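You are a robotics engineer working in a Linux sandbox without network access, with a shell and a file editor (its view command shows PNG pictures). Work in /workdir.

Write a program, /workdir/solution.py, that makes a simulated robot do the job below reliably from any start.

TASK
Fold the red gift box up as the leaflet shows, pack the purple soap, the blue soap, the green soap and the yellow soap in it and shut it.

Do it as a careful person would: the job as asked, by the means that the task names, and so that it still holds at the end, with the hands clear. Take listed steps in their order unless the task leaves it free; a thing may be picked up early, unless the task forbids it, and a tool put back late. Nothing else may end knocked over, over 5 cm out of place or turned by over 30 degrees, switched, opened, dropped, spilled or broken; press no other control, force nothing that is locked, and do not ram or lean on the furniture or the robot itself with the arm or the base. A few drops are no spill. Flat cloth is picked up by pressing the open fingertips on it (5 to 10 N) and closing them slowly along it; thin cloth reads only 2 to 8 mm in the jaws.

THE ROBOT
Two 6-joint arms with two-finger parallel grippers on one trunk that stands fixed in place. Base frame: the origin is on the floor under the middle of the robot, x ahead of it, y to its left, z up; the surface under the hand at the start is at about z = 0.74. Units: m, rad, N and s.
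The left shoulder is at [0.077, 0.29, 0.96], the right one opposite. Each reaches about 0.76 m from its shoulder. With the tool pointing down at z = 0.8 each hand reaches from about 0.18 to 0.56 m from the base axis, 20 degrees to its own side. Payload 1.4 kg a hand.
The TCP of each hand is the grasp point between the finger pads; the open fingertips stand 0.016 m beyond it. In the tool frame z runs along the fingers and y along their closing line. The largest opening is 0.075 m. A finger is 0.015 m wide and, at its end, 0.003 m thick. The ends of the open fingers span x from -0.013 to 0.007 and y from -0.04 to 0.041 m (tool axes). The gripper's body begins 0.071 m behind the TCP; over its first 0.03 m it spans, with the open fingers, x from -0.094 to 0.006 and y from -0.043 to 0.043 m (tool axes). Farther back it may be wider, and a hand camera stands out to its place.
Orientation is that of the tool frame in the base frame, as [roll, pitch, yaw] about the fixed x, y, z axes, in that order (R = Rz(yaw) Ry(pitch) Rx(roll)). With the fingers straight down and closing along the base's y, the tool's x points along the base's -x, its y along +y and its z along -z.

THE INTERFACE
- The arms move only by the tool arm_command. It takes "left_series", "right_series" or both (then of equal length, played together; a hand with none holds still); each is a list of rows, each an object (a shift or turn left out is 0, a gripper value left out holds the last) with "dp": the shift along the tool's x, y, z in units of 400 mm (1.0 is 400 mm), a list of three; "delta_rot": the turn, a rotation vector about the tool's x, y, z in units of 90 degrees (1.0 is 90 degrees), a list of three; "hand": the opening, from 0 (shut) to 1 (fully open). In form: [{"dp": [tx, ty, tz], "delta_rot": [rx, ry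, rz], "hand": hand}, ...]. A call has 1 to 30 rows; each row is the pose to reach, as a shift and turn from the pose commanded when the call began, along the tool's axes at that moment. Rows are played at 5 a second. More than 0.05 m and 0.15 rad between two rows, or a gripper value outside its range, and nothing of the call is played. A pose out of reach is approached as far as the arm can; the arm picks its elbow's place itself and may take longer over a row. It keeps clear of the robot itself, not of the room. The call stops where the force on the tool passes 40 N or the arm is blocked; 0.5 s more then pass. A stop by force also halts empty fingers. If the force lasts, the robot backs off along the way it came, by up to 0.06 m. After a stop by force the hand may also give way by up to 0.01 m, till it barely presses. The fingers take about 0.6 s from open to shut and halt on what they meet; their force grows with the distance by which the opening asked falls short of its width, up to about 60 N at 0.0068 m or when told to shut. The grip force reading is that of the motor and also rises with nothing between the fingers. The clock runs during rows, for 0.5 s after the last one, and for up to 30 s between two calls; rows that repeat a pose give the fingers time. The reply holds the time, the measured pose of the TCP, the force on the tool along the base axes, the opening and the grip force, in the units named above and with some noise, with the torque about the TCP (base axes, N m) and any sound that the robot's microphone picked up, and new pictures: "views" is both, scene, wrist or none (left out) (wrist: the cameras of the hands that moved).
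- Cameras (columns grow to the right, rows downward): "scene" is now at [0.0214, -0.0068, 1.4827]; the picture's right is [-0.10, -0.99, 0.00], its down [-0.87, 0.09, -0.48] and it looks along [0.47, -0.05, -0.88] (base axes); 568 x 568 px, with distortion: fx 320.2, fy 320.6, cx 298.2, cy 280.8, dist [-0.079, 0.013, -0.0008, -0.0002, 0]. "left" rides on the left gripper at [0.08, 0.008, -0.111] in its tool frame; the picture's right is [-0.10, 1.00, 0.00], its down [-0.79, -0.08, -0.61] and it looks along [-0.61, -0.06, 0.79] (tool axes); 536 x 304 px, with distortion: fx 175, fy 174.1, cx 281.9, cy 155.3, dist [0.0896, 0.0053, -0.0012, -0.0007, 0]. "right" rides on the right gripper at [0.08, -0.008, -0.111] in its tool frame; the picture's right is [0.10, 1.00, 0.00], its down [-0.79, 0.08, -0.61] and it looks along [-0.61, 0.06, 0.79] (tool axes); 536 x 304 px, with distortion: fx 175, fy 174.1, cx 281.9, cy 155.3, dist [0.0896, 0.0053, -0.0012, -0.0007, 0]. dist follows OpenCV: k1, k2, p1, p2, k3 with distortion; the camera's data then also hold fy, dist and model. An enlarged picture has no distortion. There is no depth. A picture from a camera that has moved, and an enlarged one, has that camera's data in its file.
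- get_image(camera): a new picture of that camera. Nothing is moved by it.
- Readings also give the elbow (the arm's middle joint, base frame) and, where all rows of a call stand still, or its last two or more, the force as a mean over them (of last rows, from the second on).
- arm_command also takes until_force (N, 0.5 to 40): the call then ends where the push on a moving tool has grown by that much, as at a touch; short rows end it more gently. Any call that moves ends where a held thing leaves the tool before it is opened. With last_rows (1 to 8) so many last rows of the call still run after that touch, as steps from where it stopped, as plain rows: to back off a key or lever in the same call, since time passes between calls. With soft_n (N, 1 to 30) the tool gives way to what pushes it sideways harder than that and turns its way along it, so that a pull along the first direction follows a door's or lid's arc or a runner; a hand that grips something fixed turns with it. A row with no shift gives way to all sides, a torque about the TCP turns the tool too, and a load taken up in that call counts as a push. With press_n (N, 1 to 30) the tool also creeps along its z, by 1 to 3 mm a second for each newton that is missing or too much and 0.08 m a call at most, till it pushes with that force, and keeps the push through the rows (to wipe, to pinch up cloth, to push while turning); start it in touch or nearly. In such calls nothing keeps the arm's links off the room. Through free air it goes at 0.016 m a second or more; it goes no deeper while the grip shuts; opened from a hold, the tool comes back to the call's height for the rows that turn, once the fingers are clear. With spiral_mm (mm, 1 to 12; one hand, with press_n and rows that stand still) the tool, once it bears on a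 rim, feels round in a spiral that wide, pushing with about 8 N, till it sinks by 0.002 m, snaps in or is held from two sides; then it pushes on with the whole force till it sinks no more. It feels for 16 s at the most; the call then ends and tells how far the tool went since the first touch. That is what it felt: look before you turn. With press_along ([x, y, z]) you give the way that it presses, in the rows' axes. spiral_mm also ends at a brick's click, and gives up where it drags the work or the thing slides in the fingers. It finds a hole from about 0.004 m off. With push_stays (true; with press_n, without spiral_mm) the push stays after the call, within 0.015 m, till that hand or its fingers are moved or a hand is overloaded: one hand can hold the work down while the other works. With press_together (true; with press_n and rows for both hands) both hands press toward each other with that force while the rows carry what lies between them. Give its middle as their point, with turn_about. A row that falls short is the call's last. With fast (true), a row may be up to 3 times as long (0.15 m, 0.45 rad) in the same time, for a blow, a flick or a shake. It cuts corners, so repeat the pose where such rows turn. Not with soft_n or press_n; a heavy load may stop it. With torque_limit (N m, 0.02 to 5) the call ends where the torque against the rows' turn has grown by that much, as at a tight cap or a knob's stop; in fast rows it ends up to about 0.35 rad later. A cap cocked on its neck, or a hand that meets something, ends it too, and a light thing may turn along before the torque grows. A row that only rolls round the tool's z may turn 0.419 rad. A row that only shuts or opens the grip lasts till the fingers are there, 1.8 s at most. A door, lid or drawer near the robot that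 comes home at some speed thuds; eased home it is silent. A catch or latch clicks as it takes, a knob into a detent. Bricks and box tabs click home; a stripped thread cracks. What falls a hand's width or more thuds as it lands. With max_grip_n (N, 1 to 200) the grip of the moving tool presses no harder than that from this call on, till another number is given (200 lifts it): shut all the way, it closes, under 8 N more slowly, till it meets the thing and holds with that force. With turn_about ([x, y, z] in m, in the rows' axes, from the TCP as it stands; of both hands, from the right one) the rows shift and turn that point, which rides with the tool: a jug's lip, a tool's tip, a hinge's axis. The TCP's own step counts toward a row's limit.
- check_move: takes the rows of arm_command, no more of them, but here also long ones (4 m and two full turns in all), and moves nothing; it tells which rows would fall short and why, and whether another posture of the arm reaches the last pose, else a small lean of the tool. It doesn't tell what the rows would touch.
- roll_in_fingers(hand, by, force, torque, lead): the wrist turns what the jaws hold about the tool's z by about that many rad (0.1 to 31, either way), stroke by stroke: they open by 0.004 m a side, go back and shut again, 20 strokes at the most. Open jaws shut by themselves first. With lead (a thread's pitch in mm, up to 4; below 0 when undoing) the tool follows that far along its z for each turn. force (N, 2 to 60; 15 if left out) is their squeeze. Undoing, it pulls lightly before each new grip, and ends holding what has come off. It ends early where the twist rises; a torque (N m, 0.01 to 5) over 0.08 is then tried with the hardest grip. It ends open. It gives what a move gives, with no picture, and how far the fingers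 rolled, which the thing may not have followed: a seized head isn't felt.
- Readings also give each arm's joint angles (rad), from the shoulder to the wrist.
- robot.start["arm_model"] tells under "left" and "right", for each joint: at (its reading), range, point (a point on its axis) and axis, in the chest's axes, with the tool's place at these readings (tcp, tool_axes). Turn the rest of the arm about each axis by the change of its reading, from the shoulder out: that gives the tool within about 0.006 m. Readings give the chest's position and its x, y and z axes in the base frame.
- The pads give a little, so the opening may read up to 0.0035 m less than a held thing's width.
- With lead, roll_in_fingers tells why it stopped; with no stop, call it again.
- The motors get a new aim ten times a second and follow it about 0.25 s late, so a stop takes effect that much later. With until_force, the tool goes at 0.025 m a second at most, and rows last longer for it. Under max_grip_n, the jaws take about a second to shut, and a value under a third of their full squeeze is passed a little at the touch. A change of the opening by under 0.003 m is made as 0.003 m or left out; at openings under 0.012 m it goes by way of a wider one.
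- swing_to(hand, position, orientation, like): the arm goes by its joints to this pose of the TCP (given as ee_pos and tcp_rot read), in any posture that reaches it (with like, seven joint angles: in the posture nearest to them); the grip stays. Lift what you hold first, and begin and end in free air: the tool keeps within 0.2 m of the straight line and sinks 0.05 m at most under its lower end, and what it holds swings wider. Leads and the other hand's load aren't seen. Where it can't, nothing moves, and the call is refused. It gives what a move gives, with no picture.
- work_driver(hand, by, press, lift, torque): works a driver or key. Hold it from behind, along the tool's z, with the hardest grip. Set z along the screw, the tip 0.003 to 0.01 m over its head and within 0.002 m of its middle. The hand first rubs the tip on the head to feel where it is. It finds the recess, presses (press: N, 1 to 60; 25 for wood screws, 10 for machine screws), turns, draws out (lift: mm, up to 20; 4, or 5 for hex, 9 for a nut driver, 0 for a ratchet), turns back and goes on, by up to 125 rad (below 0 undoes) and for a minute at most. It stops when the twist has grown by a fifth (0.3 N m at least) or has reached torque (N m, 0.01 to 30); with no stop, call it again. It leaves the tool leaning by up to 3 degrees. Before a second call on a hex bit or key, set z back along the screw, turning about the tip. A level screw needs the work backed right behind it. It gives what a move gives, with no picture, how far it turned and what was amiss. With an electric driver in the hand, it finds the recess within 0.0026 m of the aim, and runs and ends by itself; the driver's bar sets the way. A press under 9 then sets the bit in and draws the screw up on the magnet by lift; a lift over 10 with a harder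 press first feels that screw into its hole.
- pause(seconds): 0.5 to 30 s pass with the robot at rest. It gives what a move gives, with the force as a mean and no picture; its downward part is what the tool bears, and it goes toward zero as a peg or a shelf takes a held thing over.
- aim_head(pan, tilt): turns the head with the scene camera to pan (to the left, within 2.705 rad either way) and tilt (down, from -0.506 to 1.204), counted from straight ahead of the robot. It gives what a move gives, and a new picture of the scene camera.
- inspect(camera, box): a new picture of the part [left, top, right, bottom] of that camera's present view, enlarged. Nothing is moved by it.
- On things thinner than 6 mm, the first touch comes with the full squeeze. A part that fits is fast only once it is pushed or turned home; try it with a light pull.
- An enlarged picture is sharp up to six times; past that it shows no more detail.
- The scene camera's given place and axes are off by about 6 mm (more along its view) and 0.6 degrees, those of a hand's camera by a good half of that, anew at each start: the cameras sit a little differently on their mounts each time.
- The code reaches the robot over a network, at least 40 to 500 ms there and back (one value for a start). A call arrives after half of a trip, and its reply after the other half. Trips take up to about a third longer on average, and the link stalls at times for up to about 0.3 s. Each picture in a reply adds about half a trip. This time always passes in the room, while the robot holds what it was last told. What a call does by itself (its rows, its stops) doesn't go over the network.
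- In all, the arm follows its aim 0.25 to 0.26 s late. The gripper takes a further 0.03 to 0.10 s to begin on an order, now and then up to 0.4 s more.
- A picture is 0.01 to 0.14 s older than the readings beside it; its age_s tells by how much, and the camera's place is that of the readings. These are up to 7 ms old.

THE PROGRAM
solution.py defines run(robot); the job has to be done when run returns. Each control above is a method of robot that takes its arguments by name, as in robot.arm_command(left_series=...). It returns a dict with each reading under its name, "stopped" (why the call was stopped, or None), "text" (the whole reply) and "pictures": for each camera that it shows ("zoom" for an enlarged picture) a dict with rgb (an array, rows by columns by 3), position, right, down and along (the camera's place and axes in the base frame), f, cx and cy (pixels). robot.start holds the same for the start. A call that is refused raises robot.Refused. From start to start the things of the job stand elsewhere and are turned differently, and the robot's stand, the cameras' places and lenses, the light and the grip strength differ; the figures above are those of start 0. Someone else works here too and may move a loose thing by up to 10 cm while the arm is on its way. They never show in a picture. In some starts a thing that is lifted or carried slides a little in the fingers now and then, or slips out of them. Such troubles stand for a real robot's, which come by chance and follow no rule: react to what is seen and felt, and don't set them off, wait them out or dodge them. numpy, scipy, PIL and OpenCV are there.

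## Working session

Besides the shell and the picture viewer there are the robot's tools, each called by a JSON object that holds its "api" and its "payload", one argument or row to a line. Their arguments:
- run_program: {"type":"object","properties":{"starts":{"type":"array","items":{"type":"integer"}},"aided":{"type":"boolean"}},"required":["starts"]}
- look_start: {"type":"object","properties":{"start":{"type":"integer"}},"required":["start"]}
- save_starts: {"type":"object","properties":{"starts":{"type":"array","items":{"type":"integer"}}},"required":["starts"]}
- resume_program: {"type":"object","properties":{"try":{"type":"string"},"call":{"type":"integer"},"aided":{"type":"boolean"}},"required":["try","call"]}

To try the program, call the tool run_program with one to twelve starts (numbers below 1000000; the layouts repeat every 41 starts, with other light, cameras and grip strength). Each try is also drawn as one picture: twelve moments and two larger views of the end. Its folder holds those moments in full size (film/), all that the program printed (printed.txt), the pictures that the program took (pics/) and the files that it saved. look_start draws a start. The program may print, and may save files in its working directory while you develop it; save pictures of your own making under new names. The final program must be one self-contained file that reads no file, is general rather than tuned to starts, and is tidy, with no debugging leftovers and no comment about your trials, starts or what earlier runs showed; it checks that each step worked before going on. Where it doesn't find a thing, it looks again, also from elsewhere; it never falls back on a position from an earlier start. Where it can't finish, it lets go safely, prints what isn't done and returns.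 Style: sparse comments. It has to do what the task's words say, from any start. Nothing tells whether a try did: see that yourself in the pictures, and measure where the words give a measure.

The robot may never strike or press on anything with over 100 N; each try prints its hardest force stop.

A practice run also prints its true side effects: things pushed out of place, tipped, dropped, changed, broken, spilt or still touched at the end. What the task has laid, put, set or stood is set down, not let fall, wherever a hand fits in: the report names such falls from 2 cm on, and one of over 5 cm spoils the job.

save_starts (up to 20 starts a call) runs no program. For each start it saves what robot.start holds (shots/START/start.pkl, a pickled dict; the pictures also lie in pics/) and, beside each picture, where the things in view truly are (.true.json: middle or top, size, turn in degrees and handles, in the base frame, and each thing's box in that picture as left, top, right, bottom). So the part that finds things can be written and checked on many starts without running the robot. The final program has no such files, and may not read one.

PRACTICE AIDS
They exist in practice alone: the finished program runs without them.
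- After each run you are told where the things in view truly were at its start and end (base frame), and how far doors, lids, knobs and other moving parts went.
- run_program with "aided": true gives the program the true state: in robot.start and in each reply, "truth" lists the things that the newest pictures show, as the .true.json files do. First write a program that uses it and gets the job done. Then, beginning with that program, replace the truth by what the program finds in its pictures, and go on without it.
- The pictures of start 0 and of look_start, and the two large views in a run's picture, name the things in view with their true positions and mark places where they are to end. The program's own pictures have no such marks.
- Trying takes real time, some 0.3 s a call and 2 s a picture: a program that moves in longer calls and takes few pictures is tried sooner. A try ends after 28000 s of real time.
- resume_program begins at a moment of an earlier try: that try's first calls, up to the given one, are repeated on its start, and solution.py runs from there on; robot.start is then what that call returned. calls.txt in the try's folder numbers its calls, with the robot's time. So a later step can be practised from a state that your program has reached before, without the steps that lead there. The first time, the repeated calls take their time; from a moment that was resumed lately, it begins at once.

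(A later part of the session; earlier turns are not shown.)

```bash
cd /workdir; cat dev/x2.py
```

```text
_D=np.arange(0,67,1.5); _TH=np.interp(_D,[0,15,30,48,66],[3,6,12,20,27]); _XN=-7-np.interp(_D,[0,15,30,66],[0,14,29,62]); _XP=7+np.interp(_D,[0,66],[0,2])
FP=MM*np.concatenate([np.c_[x,y,-_D] for x,y in((_XP,0*_D),(_XP,_TH),(_XN,0*_D),(_XN,_TH*0.8))])
def fingers(w,which=0):
    P=FP+[0,w/2,0]; return np.r_[P,P*[1,-1,1]] if which==0 else P*[1,which,1]
def touch(F,name,T,w,which=0):
    P=apply(inv(F)@T,fingers(w,which)); mid,half=EXTENT[name]; ok=(np.abs(P[:,:2]-mid[:2,3])<half[:2]).all(1)
    i=np.flatnonzero(ok)[np.argmax(P[ok,2])]; d=P[i,2]+HALF_CARD
    return shifted(T,-d*F[:3,2]),apply(F,P[i]-d*UP)
def score(b,h,S,without,every=3):
    S=S[::every]+S[-1:]
    m=99
    for T,w,X,p,f in S:
        m=min(m,b.merit(h,T[None],w,box=X,other=None,touching=True,without=without)[0],b.arm[h].solve(push(b,h,T,p,f))[1]*80 if b.arm[h].solve(T)[1]>0 else -9)
        if m<0: break
    return m
def choose(b,cands,without,lo=(-65,-60),hi=(65,60),show=3):
    best=sorted(((min(score(b,h,S,without),15)+bonus,h,tag,S) for bonus,h,tag,S in cands),key=lambda x:-x[0]); out=[]
    for m,h,tag,S in best[:25]:
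        Tp,mp=find_pin(b,OTHER[h],[(s[0],s[1]) for s in S],[s[2] for s in S[::4]],lo,hi,N=2500); out.append((min(m,mp),m,mp,h,tag,S,Tp))
        if min(m,mp)>10: break
    out.sort(key=lambda x:-x[0]); print([(round(o[1],1),round(o[2],1),o[3],o[4]) for o in out[:show]])
    if out[0][0]<0:
        for s in out[0][5][::2]: print(why(b,out[0][3],s[0],s[1],s[2],without))
        raise Failed("no plan")
    return out[0][3],out[0][5],out[0][6]
def drive(b,h,S,Tp,P=20,chunk=3,watch=True,**k):
    o=OTHER[h]; rows=[((push(b,h,T,p,f),w),b.loaded(o,Tp,-P*UP-f*[1,1,0]*max(0,1-6/(1e-6+np.hypot(*f[:2]))))) for T,w,X,p,f in S]
    for i in range(0,len(rows),chunk):
        b.play({h:[r[0] for r in rows[i:i+chunk]],o:[r[1] for r in rows[i:i+chunk]]},**k); j=min(i+chunk,len(rows))-1
        if watch: b.sh(h,j); b.see(pose_too=False)
def flap_steps(B,name,goal,l0,l1,k,along,L,M=0.25):
    a0=B.angles[name]; A=np.linspace(a0,goal,16); d=min(12,L*np.sin(a0*DEG)-1); S=[]
    for a in A:
        X=B.but({name:a}); w=np.interp(a,[a0,80],[60,30]); T,p=fork(X,name,np.interp(a,[60,goal],[l0,l1]),np.interp(a,[a0,a0+30],[d,12]),w,k,L,along)
        F=X.frames()[name]; r=np.linalg.norm(np.cross(p-F[:3,3],F[:3,1])); f=M/r*min(1,(a-a0)/20)*F[:3,2]-np.interp(a,[30,70],[8,1])*F[:3,0]
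        S.append((T,w*MM,X,p,f))
    return S
def sweep(b,name,goal,L=48.2,lo=(-65,-60),hi=(65,60),watch=True):
    B=b.box
    C=[(l0/5,h,(k,l0,l1,al),flap_steps(B,name,goal,l0,l1,k,al,L)) for h in SIDE for k in(1,-1) for l0,l1 in((20,0),(10,0),(10,-15),(3,-15)) for al in(-30,0,30)]
    h,S,Tp=choose(b,C,[name],lo,hi); o=OTHER[h]; b.park(h); pin(b,o,Tp,20); T0=S[0][0]; out=np.cross(B.frames()[name][:3,1],UP)
    b.travel(h,shifted(T0,0.035*UP+0.008*out),S[0][1]); b.move(h,shifted(T0,0.006*out),step=0.01,rest=1); b.sh(h,'in')
    drive(b,h,S,Tp,chunk=4,watch=watch)
    back=[(s[0],s[1]) for s in S[::-1] if s[2].angles[name]>0.58*(goal-12)-5][::2]
    b.play({h:back,o:[b.loaded(o,Tp,-20*UP)]*len(back)}); b.move(h,shifted(b.aim(h),0.04*UP)); b.see(pose_too=False)
    b.park(h); unpin(b,o,Tp); b.park(o); b.see()
def ear(b,name,goal=150,M=0.06,r=42,watch=True):
    B=b.box; a0=B.angles[name]; side='side'+name[-1]; s0=B.angles[side]; C=[]; states=[]
    up=np.sign(B.frames()[name][:3,1]@UP)
    for a in np.linspace(a0,goal,13):
        m=M*min(1,(a-a0)/20); X=B.but({name:a,side:s0+min(m/(r*MM)*0.044*np.cos(a*DEG)/0.3/DEG,10)}); states.append((X,X.frames()[name],m))
    for R in leaning(b.rng,60,30):
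        S=[]
        for X,F,m in states:
            T,p=touch(F,name,pose(apply(F,[r*MM,up*0*MM,0]),R),0); S.append((T,0,X,p,m/(r*MM)*F[:3,2]))
        C+=[(10*(-R[2,2]-1),h,np.round(R[:,2],1).tolist(),S) for h in SIDE]
    h,S,Tp=choose(b,C,[name]); o=OTHER[h]; b.park(h); pin(b,o,Tp,12); T0=shifted(S[0][0],-0.008*states[0][1][:3,2])
    b.travel(h,shifted(T0,0.04*UP),0); b.move(h,T0,step=0.015,rest=1); b.sh(h,'in')
    drive(b,h,S,Tp,P=12,chunk=13 if not watch else 3)
    b.play({h:[S[-2][0],S[-3][0],shifted(S[-4][0],0.035*UP)]}); b.see(pose_too=False)
    R=S[0][0][:3,:3]; y=np.sign(JOINT[name][1,3]*FLAT[side][1,1])*55*MM*np.sign(FLAT[side][1,1]); P=[]
    for a,m in((55,0),(75,0.05),(93,0.15)):
        F=B.but({side:a}).frames()[side]; T,p=touch(F,side,pose(apply(F,[0.032,y,0]),R),0); P.append(push(b,h,T,p,m/0.04*F[:3,2]))
    b.play({h:[shifted(P[0],0.035*UP)]+P+P[-1:]}); b.see(pose_too=False)
    b.play({h:[P[1],shifted(P[0],0.04*UP)]}); b.park(h); unpin(b,o,Tp); b.park(o); b.see()
def upright(B,name,lean,tilt,k):
    ax=B.frames()[name][:3,1]; o=np.cross(ax,UP); f=lean*DEG
    R=frame(-(UP*np.cos(f)+o*np.sin(f)),k*ax); return R@turn([0,tilt*DEG,0])
def roll_steps(B,lean,tilt,k,along=0,r=32):
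    S=[]; a0=B.angles['front']; r0=B.angles['rim']; i0=B.angles['inner']
    key=[(a0,r0,i0,60),((2*a0+90)/3,r0+2,i0+2,60),((a0+180)/3,r0+4,i0+4,60),(90,max(r0,8),max(i0,8),60),(92,25,25,60),(92,35,35,60),(92,45,45,55),(92,52,52,46),(91,60,60,38),(90,68,68,30),(90,75,75,24),(90,82,82,17),(90,90,90,9)]
    for n,(a,c,d,w) in enumerate(key):
        X=B.but({'front':a,'rim':c,'inner':d}); F=X.frames()['inner']; R=upright(B,'front',lean*np.interp(c,[45,80],[1,0]),tilt,k)
        sg=np.sign(R[:,1]@B.T[:3,1]); T=pose(apply(F,[r*MM,along*MM,0])-sg*R[:,1]*w*MM/2,R); T,p=touch(F,'inner',T,w*MM,sg)
        f=np.interp(n,[0,3,4,7,10],[0,3,7,7,3])*F[:3,2]*(c<70)-UP*3*(c>=70)
        S.append((T,w*MM,X,p,f))
    return S
def roll(b):
    B=b.box; C=[(-abs(l)/10-abs(t)/10,h,(k,l,t),roll_steps(B,l,t,k)) for h in SIDE for k in(1,-1) for l in(0,10) for t in(-20,0,20)]
    h,S,Tp=choose(b,C,['inner','rim','front'],(-65,20),(65,70)); o=OTHER[h]; b.park(h); pin(b,o,Tp,20); T0=shifted(S[0][0],-0.015*B.T[:3,1])
    b.travel(h,shifted(T0,0.04*UP),S[0][1]); b.move(h,T0,step=0.015,rest=1); b.sh(h,'in')
    drive(b,h,S,Tp,chunk=1); T=S[-1][0]
    b.play({h:[(T,0)]*5}); b.sh(h,'shut %.0f'%b.reply[h+'_grip_force']); b.see(pose_too=False); b.mark('squeezed')
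    b.play({h:[(T,0.03)]*3+[shifted(T,0.06*UP)]}); b.see(pose_too=False); b.park(h); unpin(b,o,Tp); b.park(o); b.see()
def lift_steps(B,name,goal,l0,l1,tilt,k,along,L,N=14,M=0.27,edge0=0):
    a0=B.angles[name]; A=np.r_[a0,a0,a0,a0,a0+np.array([2,5,9,14,20,27,35]),np.linspace(a0+45,goal,max(2,int((goal-45)/12)))]; S=[]
    for n,a in enumerate(A):
        X=B.but({name:a}); F=X.frames()[name]; lean=np.interp(a,[60,max(goal,100)],[l0,l1]); R=upright(B,name,lean,tilt,k); w=np.interp(a,[30,80],[50,30])*MM
        c=R[:,1]*np.sign(R[:,1]@np.cross(F[:3,1],UP)); edge=apply(F,[L*MM,along*MM,-1.5*MM]); d=np.interp(a-a0,[25,60],[L*np.sin(a0*DEG),12])*MM
        on=F[:3,0]@c>0; tip=edge+d*(R[:,2] if on else -F[:3,0]); p=edge if on else tip
        T=pose(tip-c*w/2+UP*0.007*abs(np.sin(tilt*DEG)),R); r=np.linalg.norm(np.cross(p-F[:3,3],F[:3,1]))
        f=M/r*min(1,(a-a0)/14)*F[:3,2]-np.interp(a-a0,[20,60],[N,1])*F[:3,0]
        if n<4: f=-UP*[5,5,5,2][n]-F[:3,0]*[0,0.5,1.1,1.1][n]*N
        if n==0: T=shifted(T,0.005*F[:3,0])
        S.append((T,w,X,p,f))
    return S
def lift(b,name,goal,L=48.2,lo=(-65,-60),hi=(65,60),watch=True,N=14,leans=((15,0),(8,0),(8,-15))):
    B=b.box
    C=[(l0/5-abs(t)/10,h,(k,l0,l1,t,al),lift_steps(B,name,goal,l0,l1,t,k,al,L,N)) for h in SIDE for k in(1,-1) for l0,l1 in leans for t in(0,) for al in(-15,0,15)]
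    h,S,Tp=choose(b,C,[name,'inner','rim'],lo,hi); o=OTHER[h]; b.park(h); pin(b,o,Tp,22); T0=S[0][0]
    b.travel(h,shifted(T0,0.035*UP),S[0][1]); b.play({h:[shifted(T0,0.012*UP),shifted(T0,0.004*UP)]+[push(b,h,shifted(T0,-0.002*UP),S[0][3],S[0][4])]*2}); b.sh(h,'in')
    dz=(b.where(h)-T0)[2,3]; print('dz',dz*1000); S=[(shifted(s[0],dz*UP),)+s[1:] for s in S]
    drive(b,h,S[1:],Tp,P=22,chunk=3 if watch else 30)
    back=[(s[0],s[1]) for s in S[::-1] if s[2].angles[name]>0.58*(goal-12)-5][::2]
    b.play({h:back,o:[b.loaded(o,Tp,-20*UP)]*len(back)}); b.move(h,shifted(b.aim(h),0.04*UP)); b.see(pose_too=False)
    b.park(h); unpin(b,o,Tp); b.park(o); b.see()
def chain_steps(B,names,key,l0,l1,tilt,k,along,L,N,M):
    name=names[-1]; S=[]; key=[key[0]]*3+key; a0=sum(key[0]); top=sum(key[-1])
    for n,an in enumerate(key):
        a=sum(an); X=B.but(zip(names,an)); F=X.frames()[name]; lean=np.interp(a,[60,max(top,100)],[l0,l1]); R=upright(B,names[0],lean,tilt,k); w=np.interp(a,[30,80],[50,30])*MM
        c=R[:,1]*np.sign(R[:,1]@np.cross(F[:3,1],UP)); edge=apply(F,[L*MM,along*MM,-1.5*MM]); d=np.interp(a-a0,[25,60],[L*np.sin(a0*DEG),11])*MM
        on=F[:3,0]@c>0; tip=edge+d*(R[:,2] if on else -F[:3,0]); p=edge if on else tip
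        T=pose(tip-c*w/2+UP*0.007*abs(np.sin(tilt*DEG)),R); r=np.linalg.norm(np.cross(p-F[:3,3],F[:3,1]))
        f=(M(a) if callable(M) else M)/r*min(1,(a-a0)/14)*F[:3,2]-np.interp(a-a0,[20,60],[N,1])*F[:3,0]
        if a>125: f=(M(a) if callable(M) else M)/r*(F[:3,2]+np.interp(a,[125,145],[0,0.4])*-F[:3,0])
        if n<4: f=-UP*[5,5,5,2][n]-F[:3,0]*[0,0.5,1.1,1.1][n]*N
        if n==0: T=shifted(T,0.005*F[:3,0])
        S.append((T,w,X,p,f))
    return S
def chain(b,names,key,L,lo=(-65,-60),hi=(65,60),chunk=3,N=14,M=0.27,leans=((15,0),(8,0),(8,-15)),alongs=(-15,0,15),nback=4,P=22,hold=False):
    B=b.box
    C=[(l0/5-abs(t)/10,h,(k,l0,l1,t,al),chain_steps(B,names,key,l0,l1,t,k,al,L,N,M)) for h in SIDE for k in(1,-1) for l0,l1 in leans for t in(0,) for al in alongs]
    h,S,Tp=choose(b,C,names,lo,hi); o=OTHER[h]; b.park(h); pin(b,o,Tp,P); T0=S[0][0]
    b.travel(h,shifted(T0,0.035*UP),S[0][1]); b.play({h:[shifted(T0,0.012*UP),shifted(T0,0.004*UP)]+[push(b,h,shifted(T0,-0.002*UP),S[0][3],S[0][4])]*2}); b.sh(h,'in')
    dz=(b.where(h)-T0)[2,3]; print('dz',dz*1000); S=[(shifted(s[0],dz*UP),)+s[1:] for s in S]
    drive(b,h,S[1:10],Tp,P=P,chunk=9); drive(b,h,S[10:],Tp,P=P,chunk=chunk)
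    back=[(s[0],s[1]) for s in S[::-1]][:nback]
    b.play({h:back,o:[b.loaded(o,Tp,-20*UP)]*len(back)}); b.move(h,shifted(b.aim(h),0.05*UP)); b.see(pose_too=False)
    b.park(h); unpin(b,o,Tp); b.park(o); b.see()
def roll_steps(B,lean,tilt,k,along=0,r=34):
    S=[]; a0=B.angles['front']; r0=B.angles['rim']; i0=B.angles['inner']
    key=[(a0,r0,i0,60),((a0+88)/2,r0+8,i0+3,60),(88,r0+12,8,60),(89,55,14,60),(89,75,14,60),(89,88,16,54),(89,90,32,45),(89,90,48,35),(89,90,62,26),(89,90,76,17),(90,90,90,9)]
    for n,(a,c,d,w) in enumerate(key):
        X=B.but({'front':a,'rim':c,'inner':d}); F=X.frames()['inner']; R=upright(B,'front',lean*np.interp(c+d,[90,160],[1,0]),tilt,k)
        sg=np.sign(R[:,1]@B.T[:3,1]); T=pose(apply(F,[r*MM,along*MM,0])-sg*R[:,1]*w*MM/2,R); T,p=touch(F,'inner',T,w*MM,sg)
        f=np.interp(n,[0,2,3,5],[0,2,5,7])*F[:3,2]*(n<8)-UP*3*(n>=8)
        S.append((T,w*MM,X,p,f))
    return S
def show(s,quiet=False,**k):
    T=Dev.see0(s,True,**k)
    if not quiet: print('      ',s.n,' '.join('%s %.0f'%(n.replace('front ear','fe').replace('back ear','be'),s.box.angles[n]) for n in CREASES if abs(s.box.angles[n])>0.7 and not(s.box.angles['rim']>80 and n[:4] in('fron','rim','inne','side'))),[T['box'][k] for k in('centre','yaw','tilt')] if 'box' in T else '',s.reply.get('sounds',''))
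    return T
Dev.see0=Dev.see; Dev.see=show
def lever(b,names,key,L,lo,hi,chunk=3,N=12,M=0.27,leans=((15,0),(8,0),(8,-15)),alongs=(0,),nback=4,P=22,first=None):
    B=b.box; name=names[-1]
    C=[(l0/5,h,(k,l0,l1,0,al),chain_steps(B,names,key(B),l0,l1,0,k,al,L,N,M)) for h in SIDE for k in(1,-1) for l0,l1 in leans for al in alongs]
    tags={id(c[3]):c[2] for c in C}
    h,S,Tp=choose(b,C,names,lo,hi); o=OTHER[h]; b.park(h); pin(b,o,Tp,P); k,l0,l1,t,al=tags[id(S)]; b.travel(h,shifted(S[0][0],0.035*UP),S[0][1])
    for i in range(4):
        S=chain_steps(b.box,names,key(b.box),l0,l1,0,k,al,L,N,M); T0=S[0][0]; a0=sum(b.box.angles[n] for n in names)
        b.play({h:[shifted(T0,0.012*UP+0.003*B.frames()[name][:3,0]),shifted(T0,0.004*UP)]+[push(b,h,shifted(T0,-0.002*UP),S[0][3],S[0][4])]*2}); b.sh(h,'in')
        dz=(b.where(h)-T0)[2,3]; S=[(shifted(s[0],dz*UP),)+s[1:] for s in S]
        if a0>4.5 or not first: break
        drive(b,h,S[1:first],Tp,P=P,chunk=30); back=[S[first-2][0],S[first-3][0],shifted(T0,0.012*UP+0.006*B.frames()[name][:3,0])]
        b.play({h:back,o:[b.loaded(o,Tp,-P*UP)]*3}); b.see(pose_too=False)
    drive(b,h,S[1:10],Tp,P=P,chunk=9); drive(b,h,S[10:],Tp,P=P,chunk=chunk)
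    back=[(s[0],s[1]) for s in S[::-1]][:nback]
    b.play({h:back,o:[b.loaded(o,Tp,-20*UP)]*len(back)}); b.move(h,shifted(b.aim(h),0.05*UP)); b.see(pose_too=False)
    b.park(h); unpin(b,o,Tp); b.park(o); b.see()
def side(b,name):
    def key(B):
        a0=B.angles[name]; return [(a,) for a in [a0+a for a in(0,2,5,9,14,20,27,35)]+[a for a in(45,58,72,86,100,114,127,138,147,155,161) if a>a0+40]]
    lever(b,[name],key,48.2,(-70,-22),(70,22),N=13,M=lambda a:np.interp(a,[130,145,160],[0.3,0.55,0.75]),nback=7,leans=((15,0),(8,0),(3,-10)),first=10)
def ear_steps(B,name,A,k,tilts,r=32,depth=16,side=86,w=0.004):
    S=[]; sd='side'+name[-1]
    for a,t,s in zip(A,tilts,np.interp(A,[A[0],A[0]+20],[B.angles[sd],side])):
        X=B.but({name:a,sd:s}); F=X.frames()[name]; up=np.sign(F[2,1]); p=apply(F,[r*MM,up*(22-depth)*MM,0])
        S.append((pose(p,frame(-up*F[:3,1],k*F[:3,0])@turn([0,t*DEG,0])),w,X,p,np.zeros(3)))
    return S
def ear2(b,name,goal=150,watch=True):
    B=b.box; a0=B.angles[name]; A=np.linspace(a0,goal,13); rest=0.58*(goal-12)
    C=[(-abs(t0)/10-abs(t1)/10,h,(k,t0,t1),ear_steps(B,name,A,k,np.linspace(t0,t1,13),r=30 if k<0 else 38)) for h in SIDE for k in(1,-1) for t0 in(-20,0,20) for t1 in(-20,0,20)]
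    h,S,Tp=choose(b,C,[name]); o=OTHER[h]; b.park(h); pin(b,o,Tp,10); T0=S[0][0]
    b.travel(h,shifted(T0,0.04*UP),0.03); b.move(h,T0,step=0.015,rest=1); b.play({h:[(T0,0.004)]*3}); b.sh(h,'in')
    drive(b,h,S,Tp,P=10,chunk=13 if not watch else 4)
    back=[s[0] for s in S[::-1] if s[2].angles[name]>rest-8]; b.play({h:back+[(back[-1],0.016)]*2+[shifted(back[-1],0.04*UP)]}); b.see(pose_too=False)
    b.park(h); unpin(b,o,Tp); b.park(o); b.see()
def ear(b,name,goal=150,M=0.07,r=44,watch=True):
    B=b.box; a0=B.angles[name]; side='side'+name[-1]; s0=B.angles[side]; C=[]; states=[]; A=np.linspace(a0,goal,15)
    up=np.sign(B.frames()[name][:3,1]@UP)
    for a in A:
        m=M*min(1,(a-a0)/20); X=B.but({name:a,side:s0}); states.append((X,X.frames()[name],m))
    for lo,hi,lean,L in[(lo,hi,lean,L) for lo in(-33,-20,0,20) for hi in(60,80,100,130) for lean in(4,8) for L in[(0,0),(1,0),(-1,0),(0,1),(0,-1)]]:
        S=[]; high=[]
        for (X,F,m),a in zip(states,A):
            n=B.but({name:np.clip(a,lo,hi)}).frames()[name][:3,2]; z=-UP+np.tan(lean*DEG)*F[:3,2]+0.2*B.T[:3,:2]@L
            T,p=touch(F,name,pose(apply(F,[r*MM,up*-10*MM,0]),frame(z,n)),0); S.append((T,0,X,p,m/(r*MM)*F[:3,2])); high.append((p[2]-TABLE)/MM)
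        high=np.array(high)
        if high[(A>-10)&(A<50)].max()<30: C+=[(-high[-2:].mean()/5,h,(lo,hi,lean,L),S) for h in SIDE]
    print(len(C)); h,S,Tp=choose(b,C,[name]); o=OTHER[h]; b.park(h); pin(b,o,Tp,12); T0=shifted(S[0][0],-0.008*states[0][1][:3,2])
    b.travel(h,shifted(T0,0.05*UP),0); b.move(h,T0,step=0.015,rest=1); b.sh(h,'in')
    drive(b,h,S,Tp,P=12,chunk=15 if not watch else 4)
    b.play({h:[S[-2][0],S[-3][0],S[-4][0],shifted(S[-5][0],0.015*UP),shifted(S[-6][0],0.05*UP)]}); b.see(pose_too=False)
    b.park(h); unpin(b,o,Tp); b.park(o); b.see()

def front(b):
    def key(B): return [(0,0,0),(1,1,1),(2,2,2),(4,4,4),(8,8,7),(12,13,10),(18,20,12),(27,26,12),(40,30,11),(55,30,10),(70,30,9),(84,30,9)]
    lever(b,['front','rim','inner'],key,44.6,(-25,20),(25,70),N=8,M=0.14,nback=4)
def roll_steps(B,lean,tilt,k,along=0,r=34):
    S=[]; a0=B.angles['front']; r0=B.angles['rim']; i0=B.angles['inner']
    key=[(a0,r0,i0,60),((a0+88)/2,r0+4,i0+2,60),(89,r0+8,7,60),(90,50,12,60),(90,72,14,60),(90,88,16,54),(90,90,32,45),(90,90,48,35),(90,90,62,26),(90,90,76,17),(90,90,90,9)]
    for n,(a,c,d,w) in enumerate(key):
        X=B.but({'front':a,'rim':c,'inner':d}); F=X.frames()['inner']; R=upright(B,'front',lean*np.interp(c+d,[90,160],[1,0]),tilt,k)
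        sg=np.sign(R[:,1]@B.T[:3,1]); T=pose(apply(F,[r*MM,along*MM,0])-sg*R[:,1]*w*MM/2,R); T,p=touch(F,'inner',T,w*MM,sg)
        f=np.interp(n,[0,2,3,5],[0,2,4,6])*F[:3,2]*(n<8)-UP*3*(n>=8)
        S.append((T,w*MM,X,p,f))
    return S
def why(b,h,T,w,X,without):
    q,room=b.arm[h].solve(T); P=spheres(h,q,w); R=b.room; d=lambda bl:((distances(P,bl)-RADII)*1000)
    hand=d(X.blocks(without)); hand[np.flatnonzero(np.tile(FINGER[:,2]>-0.02,2))]=99
    return 'room %.0f leaf %.0f plate %.0f box %.0f'%(room*80,d(R.leaflet).min()-15,d(ROBOT_BLOCKS)[:-4].min()-6,hand.min())+' q '+str(q.round(1))
def front(b):
    def key(B):
        K=np.array([(0,0,0),(1,1,1),(2,2,2),(4,4,4),(8,8,7),(12,13,10),(18,20,12),(27,26,12),(40,32,11),(55,36,10),(70,38,10),(82,38,10)],float); K0=np.array([B.angles[n] for n in('front','rim','inner')])
        return [tuple(k) for k in K+K0*np.linspace(1,0,len(K))[:,None]]
    lever(b,['front','rim','inner'],key,44.6,(-25,20),(25,70),N=8,M=0.14,nback=4,first=9)
def tab(b,tag=''):
    b.see(quiet=True,pose_too=False); A=b.box.angles; F=Box(np.eye(4),A).frames()['inner']; print('   ',b.n,tag,[A[n] for n in('front','rim','inner')],'tab',(apply(F,[0.0476,0,0])[1:]*1000).round(1))
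def back_ear(b,name,goal=150,M=0.07,r=44):
    B=b.box; a0=B.angles[name]; C=[]; states=[]; A=np.linspace(a0,goal,15); up=np.sign(B.frames()[name][:3,1]@UP)
    for a in A: X=B.but({name:a}); states.append((X,X.frames()[name],M*min(1,(a-a0)/20)))
    for R in leaning(b.rng,80,35):
        S=[]
        for X,F,m in states:
            T,p=touch(F,name,pose(apply(F,[r*MM,up*6*MM,0]),R),0); S.append((T,0,X,p,m/(r*MM)*F[:3,2]))
        C+=[(10*(-R[2,2]-1),h,np.round(R[:,2],1).tolist(),S) for h in SIDE]
    h,S,Tp=choose(b,C,[name]); o=OTHER[h]; b.park(h); pin(b,o,Tp,12); T0=shifted(S[0][0],-0.008*states[0][1][:3,2])
    b.travel(h,shifted(T0,0.04*UP),0); b.move(h,T0,step=0.015,rest=1)
    drive(b,h,S,Tp,P=12,chunk=15)
    b.play({h:[S[-2][0],S[-3][0],S[-4][0],shifted(S[-5][0],0.015*UP),shifted(S[-6][0],0.05*UP)]}); b.park(h); unpin(b,o,Tp); b.park(o); b.see()
def lidflap(b,name,goal=165):
    def key(B):
        a0=B.angles[name]; return [(a,) for a in [a0+a for a in(0,2,5,9,14,20,27,35)]+[a for a in(45,58,72,86,100,114,127,140,152,165,175) if a0+40<a<=goal]]
    lo,hi=((-70,208),(70,252)) if name!='flap' else((-22,140),(22,220)); al=0 if name=='flap' else 14*np.sign(FLAT[name][1,1])
    lever(b,[name],key,38.8 if name=='flap' else 40,lo,hi,N=14,M=0.27,nback=7,leans=((15,0),(8,0),(3,-10)),first=10,alongs=(al,),chunk=4)
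def solo_steps(B,name,L,k,along,most,goal,P=22,M=0.28,room=67):
    a0=B.angles[name]; F0=B.but({name:0}).frames()[name]; o,ax,u=F0[:3,0],F0[:3,1],F0[:3,2]; S=[]
    def edge(a): a=a*DEG; return np.array([L*np.cos(a)+1.5*np.sin(a),L*np.sin(a)-1.5*np.cos(a)-1.5])
    D=min(room-edge(a0)[0],L+4); d=edge(a0)[1]+0*3; foot=apply(F0,[-D*MM,along*MM,1.5*MM]); l=0; stuck=True
    if a0<4: goal=26
    A=[a0+x for x in(0,3,7,12,18,25) if a0+x<=goal]+list(np.arange(a0+35,goal+4,10))
    for a in A:
        v=edge(a)+[D,0]; want=(np.arctan2(v[1],v[0])-np.arcsin(max(d,0)/np.hypot(*v)))/DEG
        if stuck and a-want>58: stuck=False
        if stuck and want>most: break
        l=want if stuck else min(most,max(l,min(want,a-60)))
        if not stuck and a>90+l+5 and D<L: break
        c=o*np.cos(l*DEG)+u*np.sin(l*DEG); z=o*np.sin(l*DEG)-u*np.cos(l*DEG); X=B.but({name:a}); F=X.frames()[name]
        if a<90+l: w=v@[np.cos(l*DEG),np.sin(l*DEG)]; p=apply(F,[L*MM,along*MM,-1.5*MM])
        else: w=((F[:3,3]-foot)@F[:3,2]/MM-1.5)/(c@F[:3,2]); p=foot+c*w*MM
        r=np.linalg.norm(np.cross(p-F[:3,3],ax)); f=M/r*min(1,(a-a0)/14)*F[:3,2]-np.interp(a,[40,80],[11,2])*F[:3,0]
        T=pose(foot+c*w*MM/2+u*3*MM*max(0,np.sin(l*DEG)),frame(z,k*ax)); S.append((T,w*MM,X,foot,-P*UP,np.cross(p-foot,f),l))
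    return S
def solo(b,name,L,goal,al=0,watch=True):
    for i in range(6):
        B=b.box; a0=B.angles[name]
        if a0>0.58*(goal-12)-5: break
        C=[]
        for h in SIDE:
            for k in(1,-1):
                for most in(45,35,25):
                    S=solo_steps(B,name,L,k,al,most,goal); m=min(min(b.merit(h,s[0][None],s[1],box=s[2],touching=True,without=[name])[0],b.arm[h].solve(push(b,h,s[0],s[3],s[4],s[5]))[1]*80) for s in S[::2]+S[-1:]); C.append((min(m,6)+most/20,h,k,most,S))
        m,h,k,most,S=max(C,key=lambda c:c[0]); print(name,a0,round(m,1),h,k,most,'to',S[-1][2].angles[name],'w',round(S[0][1]*1000),round(S[-1][1]*1000))
        if m<0: raise Failed('no plan')
        T,w,X,foot,f,t,l=S[0]; c=np.cross(B.frames()[name][:3,1],UP); T0=shifted(T,0.004*c); high=L*MM*np.sin(a0*DEG)+0.015
        if i==0: b.travel(h,shifted(T0,high*UP),JAWS)
        else: b.play({h:[(shifted(T0,high*UP),JAWS)]})
        mid=foot+0.35*(T0[:3,3]-foot)
        b.play({h:[shifted(T0,0.008*UP),shifted(T0,0.003*UP)]+[push(b,h,T0,mid,-x*UP) for x in(6,14,22)]}); dz=(b.where(h)-T0)[2,3]; b.sh(h,'down %.1f'%(dz*1000))
        rows=[(push(b,h,shifted(T,dz*UP),mid,f),w-0.004)]*4
        rows+=[(push(b,h,shifted(s[0],dz*UP),s[3],s[4],s[5]),max(0,s[1]-0.004)) for s in S[1:]]
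        for j in range(0,len(rows),4 if watch else 30):
            b.play({h:rows[j:j+(4 if watch else 30)]}); s=S[max(0,min(j,len(S)-1))]; b.sh(h,'a %.0f l %.0f w %.0f g %.0f'%(s[2].angles[name],s[6],s[1]*1000,b.reply[h+'_grip_force'])); b.see(quiet=True,pose_too=False); print('       ',b.box.angles[name])
        top=b.box.angles[name]; back=[s for s in S[::-1] if s[2].angles[name]>0.58*(top-12)-3] or S[-1:]
        b.play({h:[(push(b,h,s[0],s[3],0.6*s[4]),min(JAWS,s[1]+0.002)) for s in back[::2]]+[(shifted(back[-1][0],0.004*UP),JAWS),shifted(back[-1][0],0.03*UP),shifted(T0,0.055*UP)]}); b.see()
        if not b.truth: b.box.angles[name]=0.58*(S[-1][2].angles[name]-12)
    b.park(h)
```

{"api": "resume_program", "payload": {
  "try": "046_start26",
  "call": 254,
  "aided": true
}}

```text
start 26: the program ran to its end; ended at 558 s after 32 calls; force stops 0; side effects: gift box right dust is still touched; picture: runs/047_start26/film.png
truly, at the start (base frame, m): red gift box middle [0.345, 0.168, 0.741], turned 169.0 degrees; soap middle [0.288, 0.456, 0.75], turned -57.0 degrees; red gift box inside top [0.345, 0.166, 0.743], turned 169.0 degrees; soap middle [0.395, 0.471, 0.75], turned 144.0 degrees; soap middle [0.395, 0.575, 0.75], turned -58.0 degrees; soap middle [0.527, 0.494, 0.75], turned -169.0 degrees; red gift box back wall middle [0.325, 0.059, 0.741], turned to -0.0 degrees (shut 90.0, open 0.0); red gift box lid middle [0.305, -0.045, 0.741], turned to 0.0 degrees (shut 90.0, open 0.0); red gift box right back ear middle [0.211, 0.081, 0.741], turned to 0.0 degrees (shut 90.0, open 0.0); red gift box right lid wing middle [0.201, -0.028, 0.741], turned to 0.0 degrees (shut 90.0, open 0.0); red gift box left lid wing middle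 [0.408, -0.068, 0.741], turned to 0.0 degrees (shut 90.0, open 0.0); red gift box lid flap middle [0.286, -0.144, 0.741], turned to 0.0 degrees (shut 90.0, open 0.0); red gift box right side middle [0.231, 0.189, 0.741], turned to 0.0 degrees (shut 90.0, open 0.0); red gift box left back ear middle [0.438, 0.038, 0.741], turned to 0.0 degrees (shut 90.0, open 0.0); red gift box left side middle [0.459, 0.146, 0.741], turned to 0.0 degrees (shut 90.0, open 0.0); red gift box front wall middle [0.366, 0.276, 0.741], turned to -0.0 degrees (shut 90.0, open 0.0)
truly, at the end (base frame, m): red gift box middle [0.407, 0.205, 0.741], turned 168.0 degrees; soap middle [0.288, 0.456, 0.75], turned -57.0 degrees; red gift box inside top [0.407, 0.203, 0.743], turned 168.0 degrees; soap middle [0.395, 0.471, 0.75], turned 144.0 degrees; soap middle [0.395, 0.575, 0.75], turned -58.0 degrees; soap middle [0.527, 0.494, 0.75], turned -169.0 degrees; red gift box right lid wing middle [0.276, 0.008, 0.76], turned to 85.8 degrees (shut 90.0, open 0.0); red gift box lid middle [0.363, -0.007, 0.741], turned to 0.0 degrees (shut 90.0, open 0.0); red gift box lid flap middle [0.343, -0.106, 0.742], turned to 0.3 degrees (shut 90.0, open 0.0); red gift box right back ear middle [0.325, 0.132, 0.766], turned to 80.5 degrees (shut 90.0, open 0.0); red gift box back wall middle [0.384, 0.097, 0.741], turned to -0.0 degrees (shut 90.0, open 0.0); red gift box left lid wing middle [0.466, -0.031, 0.742], turned to 0.5 degrees (shut 90.0, open 0.0); red gift box left back ear middle [0.453, 0.105, 0.766], turned to 77.7 degrees (shut 90.0, open 0.0); red gift box right side middle [0.317, 0.224, 0.766], turned to 89.7 degrees (shut 90.0, open 0.0); red gift box left side middle [0.497,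 0.186, 0.766], turned to 88.9 degrees (shut 90.0, open 0.0); red gift box wall top middle [0.424, 0.287, 0.79], turned to 85.2 degrees (shut 90.0, open 0.0)
truly, parts that move: red gift box back wall turns from 90 (shut) to 0 (open) degrees: -0 at the start, -0.2 to 0.2 on the way, -0 at the end; red gift box lid turns from 90 (shut) to 0 (open) degrees: 0 at the start, -0.3 to 0.1 on the way, 0 at the end; red gift box right back ear turns from 90 (shut) to 0 (open) degrees: 0 at the start, -39.5 to 153.2 on the way, 80.5 at the end; red gift box right lid wing turns from 90 (shut) to 0 (open) degrees: 0 at the start, 0 to 86 on the way, 85.8 at the end; red gift box left lid wing turns from 90 (shut) to 0 (open) degrees: 0 at the start, 0 to 0.5 on the way, 0.5 at the end; red gift box lid flap turns from 90 (shut) to 0 (open) degrees: 0 at the start, 0 to 0.3 on the way, 0.3 at the end; red gift box right side turns from 90 (shut) to 0 (open) degrees: 0 at the start, 0 to 89.8 on the way, 89.7 at the end; red gift box left back ear turns from 90 (shut) to 0 (open) degrees: 0 at the start, -32.7 to 148.2 on the way, 77.7 at the end
wing+ 0.0 8.2 right 1 45 to 25.0 w 67 65
257 down -1.8 r [101.3 229.3  -0.3] e [-9.  4. 11.] [1. 3. 0.] F [-1. -2. 23.] o 74.5
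258 a 0 l -3 w 67 g 11 r [ 98.6 230.1  -0.7] e [-7.  5. 13.] [ 2.  3. -0.] F [ 2. -1. 26.] o 65.5
        0.3
260 a 18 l 8 w 66 g 11 r [ 97.3 230.2   5.2] e [-4.  7. 12.] [ 2.  2. -1.] F [ 2. -2. 25.] o 64.4
        18.1
262 a 25 l 12 w 65 g 12 r [ 96.1 229.8   7.6] e [ 1.  8. 13.] [ 2.  0. -1.] F [ 2. -2. 24.] o 63.6
        25.5
       265 be+ 80 wing+ 9 be- 78 [[0.386, 0.21, 0.742], 168.0, 0] 
wing+ 8.6 8.2 right 1 45 to 73.6 w 67 54
267 down -1.7 r [100.  230.2   1.2] e [-7.  5. 11.] [2. 2. 0.] F [ 2.  1. 22.] o 75.0
268 a 9 l 0 w 67 g 11 r [ 95.2 230.6   0.4] e [-7.  6. 12.] [2. 2. 0.] F [ 4. -1. 25.] o 64.9
        10.7
270 a 27 l 11 w 65 g 8 r [ 93.9 230.5   6.2] e [-3.  8. 12.] [ 2.  2. -1.] F [ 1. -1. 23.] o 63.1
        28.7
272 a 64 l 33 w 57 g 0 r [ 85.8 230.   15. ] e [25. 16. 26.] [ 5. -7. -3.] F [ 3.  2. 18.] o 53.2
        59.2
274 a 74 l 39 w 54 g 0 r [ 83.1 229.8  16. ] e [31. 18. 32.] [ 6. -9. -4.] F [ 4.  1. 17.] o 49.5
        64.6
       277 be+ 80 wing+ 32 be- 78 [[0.387, 0.21, 0.742], 169.0, 0] 
wing+ 31.7 7.8 right 1 35 to 126.7 w 67 26
279 down -2.0 r [ 95.9 230.    0.7] e [-7.  5. 11.] [ 1.  3. -0.] F [-0. -3. 22.] o 74.8
280 a 32 l 0 w 67 g 12 r [ 91.  230.5   0.1] e [-7.  6. 12.] [2. 3. 0.] F [ 2. -0. 26.] o 64.9
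        33.2
282 a 50 l 9 w 63 g 0 r [ 88.9 230.5   5. ] e [-2.  8. 12.] [ 2.  1. -0.] F [ 0.  0. 25.] o 59.3
        52.7
284 a 87 l 27 w 49 g 0 r [ 81.3 229.5  10.5] e [22. 14. 21.] [ 4. -5. -2.] F [ 4.  1. 21.] o 45.2
        81.3
  ! 286 stopped in row 4 (right hand): the held thing left the tool; the commanded pose is now the measured one
FAILED cut
```

```bash
cd /workdir; cat dev/x1.py; cat dev/ck.py; cat dev/dry.py; tail -5 runs/047_start26/calls.txt | cut -c1-250
```

```text
def straddle(B,name,inset,lean,w,k,along=0,up=0):
    F=B.but({name:0}).frames()[name]; o,u=F[:3,0],F[:3,2]; f=lean*DEG
    z=-(u*np.cos(f)+o*np.sin(f)); c=o*np.cos(f)-u*np.sin(f)
    p=apply(F,[-inset*MM,along*MM,(1.5+up+3*max(0,-np.sin(f)))*MM])
    return tool(p+c*w*MM/2,z,k*F[:3,1]),p
def push(b,h,T,p,F,M=(0,0,0)):
    return b.loaded(h,T,F,np.cross(p-T[:3,3],F)+M)
def tipvec(th,L,inset): th=th*DEG; return np.array([inset+L*np.cos(th)+1.5*np.sin(th),L*np.sin(th)-1.5*np.cos(th)-1.5])
def stroke(b,h,k,name,d,inset=12,L=48.2,grip=17,P=30,along=0,a0=None,watch=False,fresh=False):
    B=b.box; a0=B.angles[name] if a0 is None else a0; ax=B.frames()[name][:3,1]; v0=tipvec(a0,L,inset); w=v0[0]
    l0=2
    T,p=straddle(B,name,inset,l0,w+8,k,along); over=shifted(T,(v0[1]*MM+0.015)*UP)
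    if fresh: b.travel(h,over,(w+8)*MM)
    else: b.play({h:[(over,(w+8)*MM)]})
    mid=p+0.5*(T[:3,3]-p); T1,p=straddle(B,name,inset,l0,w,k,along)
    b.play({h:[shifted(T,0.008*UP),shifted(T,0.003*UP),shifted(T,0.003*UP)]+[push(b,h,T,mid,-f*UP) for f in(8,18,P)]})
    b.play({h:[(push(b,h,T1,mid,-P*UP),max(0,w-(14 if a0<3 else 30))*MM)]*10},max_grip_n=grip); b.sh(h,'shut %.0f %.0f'%(w,b.reply[h+'_grip_force']))
    w=b.width(h)*1000; n=int(d/6)+1; path=[]
    for l in np.linspace(l0,l0-d,n+1)[1:]:
        T,p=straddle(B,name,inset,l,w,k,along); path.append(push(b,h,T,p,-P*UP,-ax*min(0.35,0.025*(l0-l))))
    b.play({h:path}); b.sh(h,'turned %.0f'%b.reply[h+'_grip_force'])
    if watch: b.see(pose_too=False)
    l=min(l0,l+15); T,p=straddle(B,name,inset,l,b.width(h)*1000,k,along); b.move(h,push(b,h,T,p,-P*UP),step=0.02); b.sh(h,'back')
    if watch: b.see(pose_too=False)
    T2,p=straddle(B,name,inset,l0,75,k,along,up=2)
    b.play({h:[(shifted(T,0.002*UP),b.width(h)+0.008)]*3+[(shifted(T,0.012*UP),JAWS),shifted(T2,0.03*UP)]},max_grip_n=200); b.sh(h,'up'); b.see()
def squeeze(b,h,k,name,goal,L=48.2,P=12,along=0,grip=40):
    B=b.box; a0=B.angles[name]; ax=B.frames()[name][:3,1]; inset=7; v0=tipvec(a0,L,inset); w=v0[0]
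    T,p=straddle(B,name,inset,0,w+12,k,along,up=1); over=shifted(T,(v0[1]*MM+0.012)*UP); b.play({h:[(over,(w+12)*MM)]})
    path=[shifted(T,0.008*UP),T,push(b,h,T,p,-P*UP)]
    for x in np.linspace(w,3,8):
        T,p=straddle(B,name,3,0,x,k,along,up=1); path.append((push(b,h,T,p,-P*UP),max(0,x-6)*MM))
    b.play({h:path+path[-1:]*3},max_grip_n=200); b.sh(h,'squeezed %.0f'%b.reply[h+'_grip_force']); b.see(pose_too=False)
    for l in(-8,-16,-22):
        T,p=straddle(B,name,1.5,l,3,k,along,up=1); b.play({h:[push(b,h,T,p,-P*UP,-ax*0.35)]}); b.sh(h,l); b.see(pose_too=False)
    T2,p=straddle(B,name,1.5,0,3,k,along,up=4)
    b.play({h:[(T,0.02),T2,T2,shifted(T2,0.03*UP),shifted(T2,0.06*UP)]}); b.see()
def pick(b,name,along=0,leans=(2,-15,-30)):
    opts=[(round(min(b.merit(h,np.array([straddle(b.box,name,12,l,66,k,along,2)[0] for l in leans]),0.066,touching=True)),1),h,k) for h in SIDE for k in(1,-1)]
    print(name,opts); return max(opts)[1:]
def pinch(B,name,a,r,k,along=0):
    F=B.but({name:a}).frames()[name]; return tool(apply(F,[r*MM,along*MM,0]),-F[:3,0],k*F[:3,1])
def scoop(b,h,k,name,a,r=18,L=48.2,along=0):
    B=b.box; a0=B.angles[name]; F=B.frames()[name]; ax=F[:3,1]
    T=pinch(B,name,a,r,k,along); z=T[:3,2]; c=np.cross(ax,z); c*=-np.sign(c[2])
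    edge=apply(F,[L*MM,along*MM,-1.5*MM]); top=apply(F,[r*MM,along*MM,1.5*MM])
    depth=(top-edge)@z; outer=edge+c*5*MM+z*depth
    floor=B.but({name:0}).frames()[name][2,3]-1.5*MM+4*MM
    if outer[2]<floor: outer=outer-z*(floor-outer[2])/-z[2]
    w=(outer-top)@c+8*MM; T0=pose(outer-c*w/2,T[:3,:3]); print('scoop w',w,'depth',(outer-edge)@z,b.merit(h,T0[None],w,touching=True))
    b.travel(h,backed(T0,depth+0.012),w); b.move(h,T0,step=0.01,rest=1); b.sh(h,'in')
    path=between(T0,T,0.003); n=len(path)
    b.play({h:[(b.loaded(h,X,-4*UP,-ax*0.6*(i+1)/n),max(0,w-(w+0.01)*(i+1)/n)) for i,X in enumerate(path)]},max_grip_n=200); b.move(h,b.aim(h),0,rest=2); b.sh(h,'scooped %.0f'%b.reply[h+'_grip_force']); b.see(pose_too=False)
def leaning(rng,N,most):
    a=rng.uniform(0,6.3,N); t=most*DEG*np.sqrt(rng.uniform(0,1,N)); y=rng.uniform(0,6.3,N)
    return frame(np.c_[np.sin(t)*np.cos(a),np.sin(t)*np.sin(a),-np.cos(t)],np.c_[np.cos(y),np.sin(y),0*y])
def find_pin(b,h,path,boxes,lo=(-60,-60),hi=(60,60),N=4000,most=50):
    o=OTHER[h]; B=b.box; rng=b.rng
    P=apply(B.T,MM*np.c_[rng.uniform(lo,hi,(N,2)),np.full(N,1.5)]); R=leaning(rng,N,most)
    T=pose(P+UP*(0.007*np.abs(R[:,2,0])+0.003*np.abs(R[:,2,1]))[:,None],R)
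    m=b.merit(h,T,0,other=None,touching=True); T,m=T[m>3],m[m>3]
    for X,w in path[::max(1,len(path)//6)]+path[-1:]:
        m=np.minimum(m,apart(spheres(h,b.arm[h].solve(T)[0],0),RADII,spheres(o,b.arm[o].solve(X)[0],w),RADII)/MM-8); T,m=T[m>0],m[m>0]
    for X in boxes: m=np.minimum(m,b.merit(h,T,0,box=X,other=None,touching=True))
    if not len(m): return None,-9
    i=np.argmax(np.minimum(m,20)-8*T[:,2,2]); return T[i],m[i]
def pin(b,h,T,P=22):
    b.travel(h,shifted(T,0.03*UP),0); b.play({h:[shifted(T,0.01*UP),shifted(T,0.003*UP)]+[b.loaded(h,T,-f*UP) for f in(5,12,P)]}); b.sh(h,'pin')
def unpin(b,h,T): b.play({h:[b.loaded(h,T,-8*UP),T,shifted(T,0.03*UP),shifted(T,0.07*UP)]})
def fork(B,name,lean,d,w,k,L,along=0,root=None):
    F=B.frames()[name]; ax=F[:3,1]; o=np.cross(ax,UP); f=lean*DEG
    z=-(UP*np.cos(f)+o*np.sin(f)); c=o*np.cos(f)-UP*np.sin(f)
    edge=apply(F,[L*MM,along*MM,-1.5*MM]); on_edge=F[:3,0]@c>0
    tip=edge+d*MM*(z if on_edge else -F[:3,0])
    return tool(tip-c*w*MM/2,z,k*ax),(edge if on_edge else tip)
def sweep_path(B,name,angles,leans,d,ws,k,L,along=0):
    return [(fork(B.but({name:a}),name,l,d,w,k,L,along),w*MM,B.but({name:a})) for a,l,w in zip(angles,leans,ws)]
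def moment(b,h,F): return (np.array(b.reply[h+'_wrist_torque'])+np.cross(np.array(b.reply[h+'_ee_pos'])-F[:3,3],b.reply[h+'_force']))@F[:3,1]
def sweep_side(b,name,goal=170,M=0.25):
    B=b.box; a0=B.angles[name]; A=np.arange(a0,goal+1,(goal-a0)/16); d=min(12,48*np.sin(a0*DEG)-3); best=[]
    for h in SIDE:
        for k in(1,-1):
            for l0,l1 in((20,0),(10,0),(20,20),(10,-15),(3,-15)):
              for along in(-30,0,30):
                S=sweep_path(B,name,A,np.interp(A,[60,goal],[l0,l1]),d,np.interp(A,[a0,80],[60,30]),k,48.2,along)
                m=min(b.merit(h,s[0][0][None],s[1],box=s[2],other=None,touching=True,without=[name])[0] for s in S[::4]); best.append((min(m,15)+l0/5,h,k,l0,l1,along,S))
    best.sort(key=lambda x:-x[0])
    for m,h,k,l0,l1,along,S in best[:12]:
        Tp,mp=find_pin(b,OTHER[h],[(s[0][0],s[1]) for s in S],[s[2] for s in S[::4]]); print(m,h,k,l0,l1,along,mp)
        if mp>5: break
    o=OTHER[h]; b.park(h); pin(b,o,Tp); T0=S[0][0][0]; out=np.cross(B.frames()[name][:3,1],UP)
    b.travel(h,shifted(T0,0.035*UP+0.008*out),S[0][1]); b.move(h,shifted(T0,0.006*out),step=0.01,rest=1); b.sh(h,'in')
    rows=[]
    for (T,p),w,X in S:
        F=X.frames()[name]; a=X.angles[name]; r=np.linalg.norm(np.cross(p-F[:3,3],F[:3,1])); Fp=M/r*min(1,(a-a0)/20)
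        f=Fp*F[:3,2]-np.interp(a,[30,70],[6,1])*F[:3,0]
        rows.append(((push(b,h,T,p,f),w),b.loaded(o,Tp,-22*UP-f*[0.7,0.7,0])))
    for i in range(0,len(rows),3):
        b.play({h:[r[0] for r in rows[i:i+3]],o:[r[1] for r in rows[i:i+3]]}); j=min(i+2,len(rows)-1); b.sh(h,'%.0f M %.2f'%(A[j],moment(b,h,B.frames()[name]))); b.see(pose_too=False)
    b.play({h:[(s[0][0],s[1]) for s in S[::-1] if s[2].angles[name]>70][::2],o:[b.loaded(o,Tp,-22*UP)]*20}); b.move(h,shifted(b.aim(h),0.04*UP)); b.see(pose_too=False)
    b.park(h); unpin(b,o,Tp); b.park(o); b.see()
def drag(b,h,D):
    B=b.box; R=leaning(b.rng,300,10); T=pose(B.point(0,0,3),R); m=np.minimum(b.merit(h,shifted(T,0.003*UP),0,touching=True),b.merit(h,shifted(T,D+0.003*UP),0,touching=True)); T=T[np.argmax(m)]
    pin(b,h,T,10); b.play({h:[b.loaded(h,X,-10*UP+4*unit(D)) for X in between(T,shifted(T,D),0.015)]}); unpin(b,h,shifted(T,D)); b.see()
import pickle,sys,glob
run=glob.glob('/workdir/runs/%s*'%sys.argv[1])[0]; n=int(sys.argv[2]); L=pickle.load(open(run+'/log.pkl','rb'))
e=[r for r in L if r['n']<=n and 'state' in r][-1]; d=pickle.loads(e['state']); d['n']=n
pickle.dump(d,open('/workdir/ck.pkl','wb')); print(run,n,'from',e['n'])
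# dry run: plan only, with a perfect fake robot
import sys,re
src=open('/workdir/solution.py').read(); G={'__name__':'x'}; exec(compile(src,'solution.py','exec'),G); globals().update(G)
class Fake:
    class Refused(Exception): pass
    def __init__(s):
        d=pickle.loads(base64.b64decode(STATE)); s.T={h:d['asked'][h]@inv(TIP) for h in SIDE}; s.o=dict(d['opening']); s.start=s.reply()
    def reply(s):
        r=dict(stopped=None,text='clock',truth=[],pictures={c:dict(position=[0,0,0],right=[1,0,0],down=[0,1,0],along=[0,0,1]) for c in('scene','left','right')})
        for h in SIDE: r.update({h+'_ee_pos':s.T[h][:3,3],h+'_tcp_rot':Rotation.from_matrix(s.T[h][:3,:3]).as_euler('xyz'),h+'_opening':s.o[h],h+'_force':np.zeros(3),h+'_grip_force':0,h+'_wrist_torque':np.zeros(3)})
        return r
    def arm_command(s,**k):
        for h in SIDE:
            if h+'_series' in k:
                r=k[h+'_series'][-1]; s.T[h]=s.T[h]@pose(np.array(r['dp'])*0.4,turn(np.array(r['delta_rot'])*np.pi/2)); s.o[h]=r['hand']*JAWS
        return s.reply()
    def __getattr__(s,n): return lambda **k:s.reply()
import os; os.makedirs('/tmp/dry',exist_ok=True); os.chdir('/tmp/dry'); run(Fake())
282 552.1 s arm_command
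283 552.6 s get_image
284 554.5 s arm_command
285 555.0 s get_image
286 557.5 s arm_command
```

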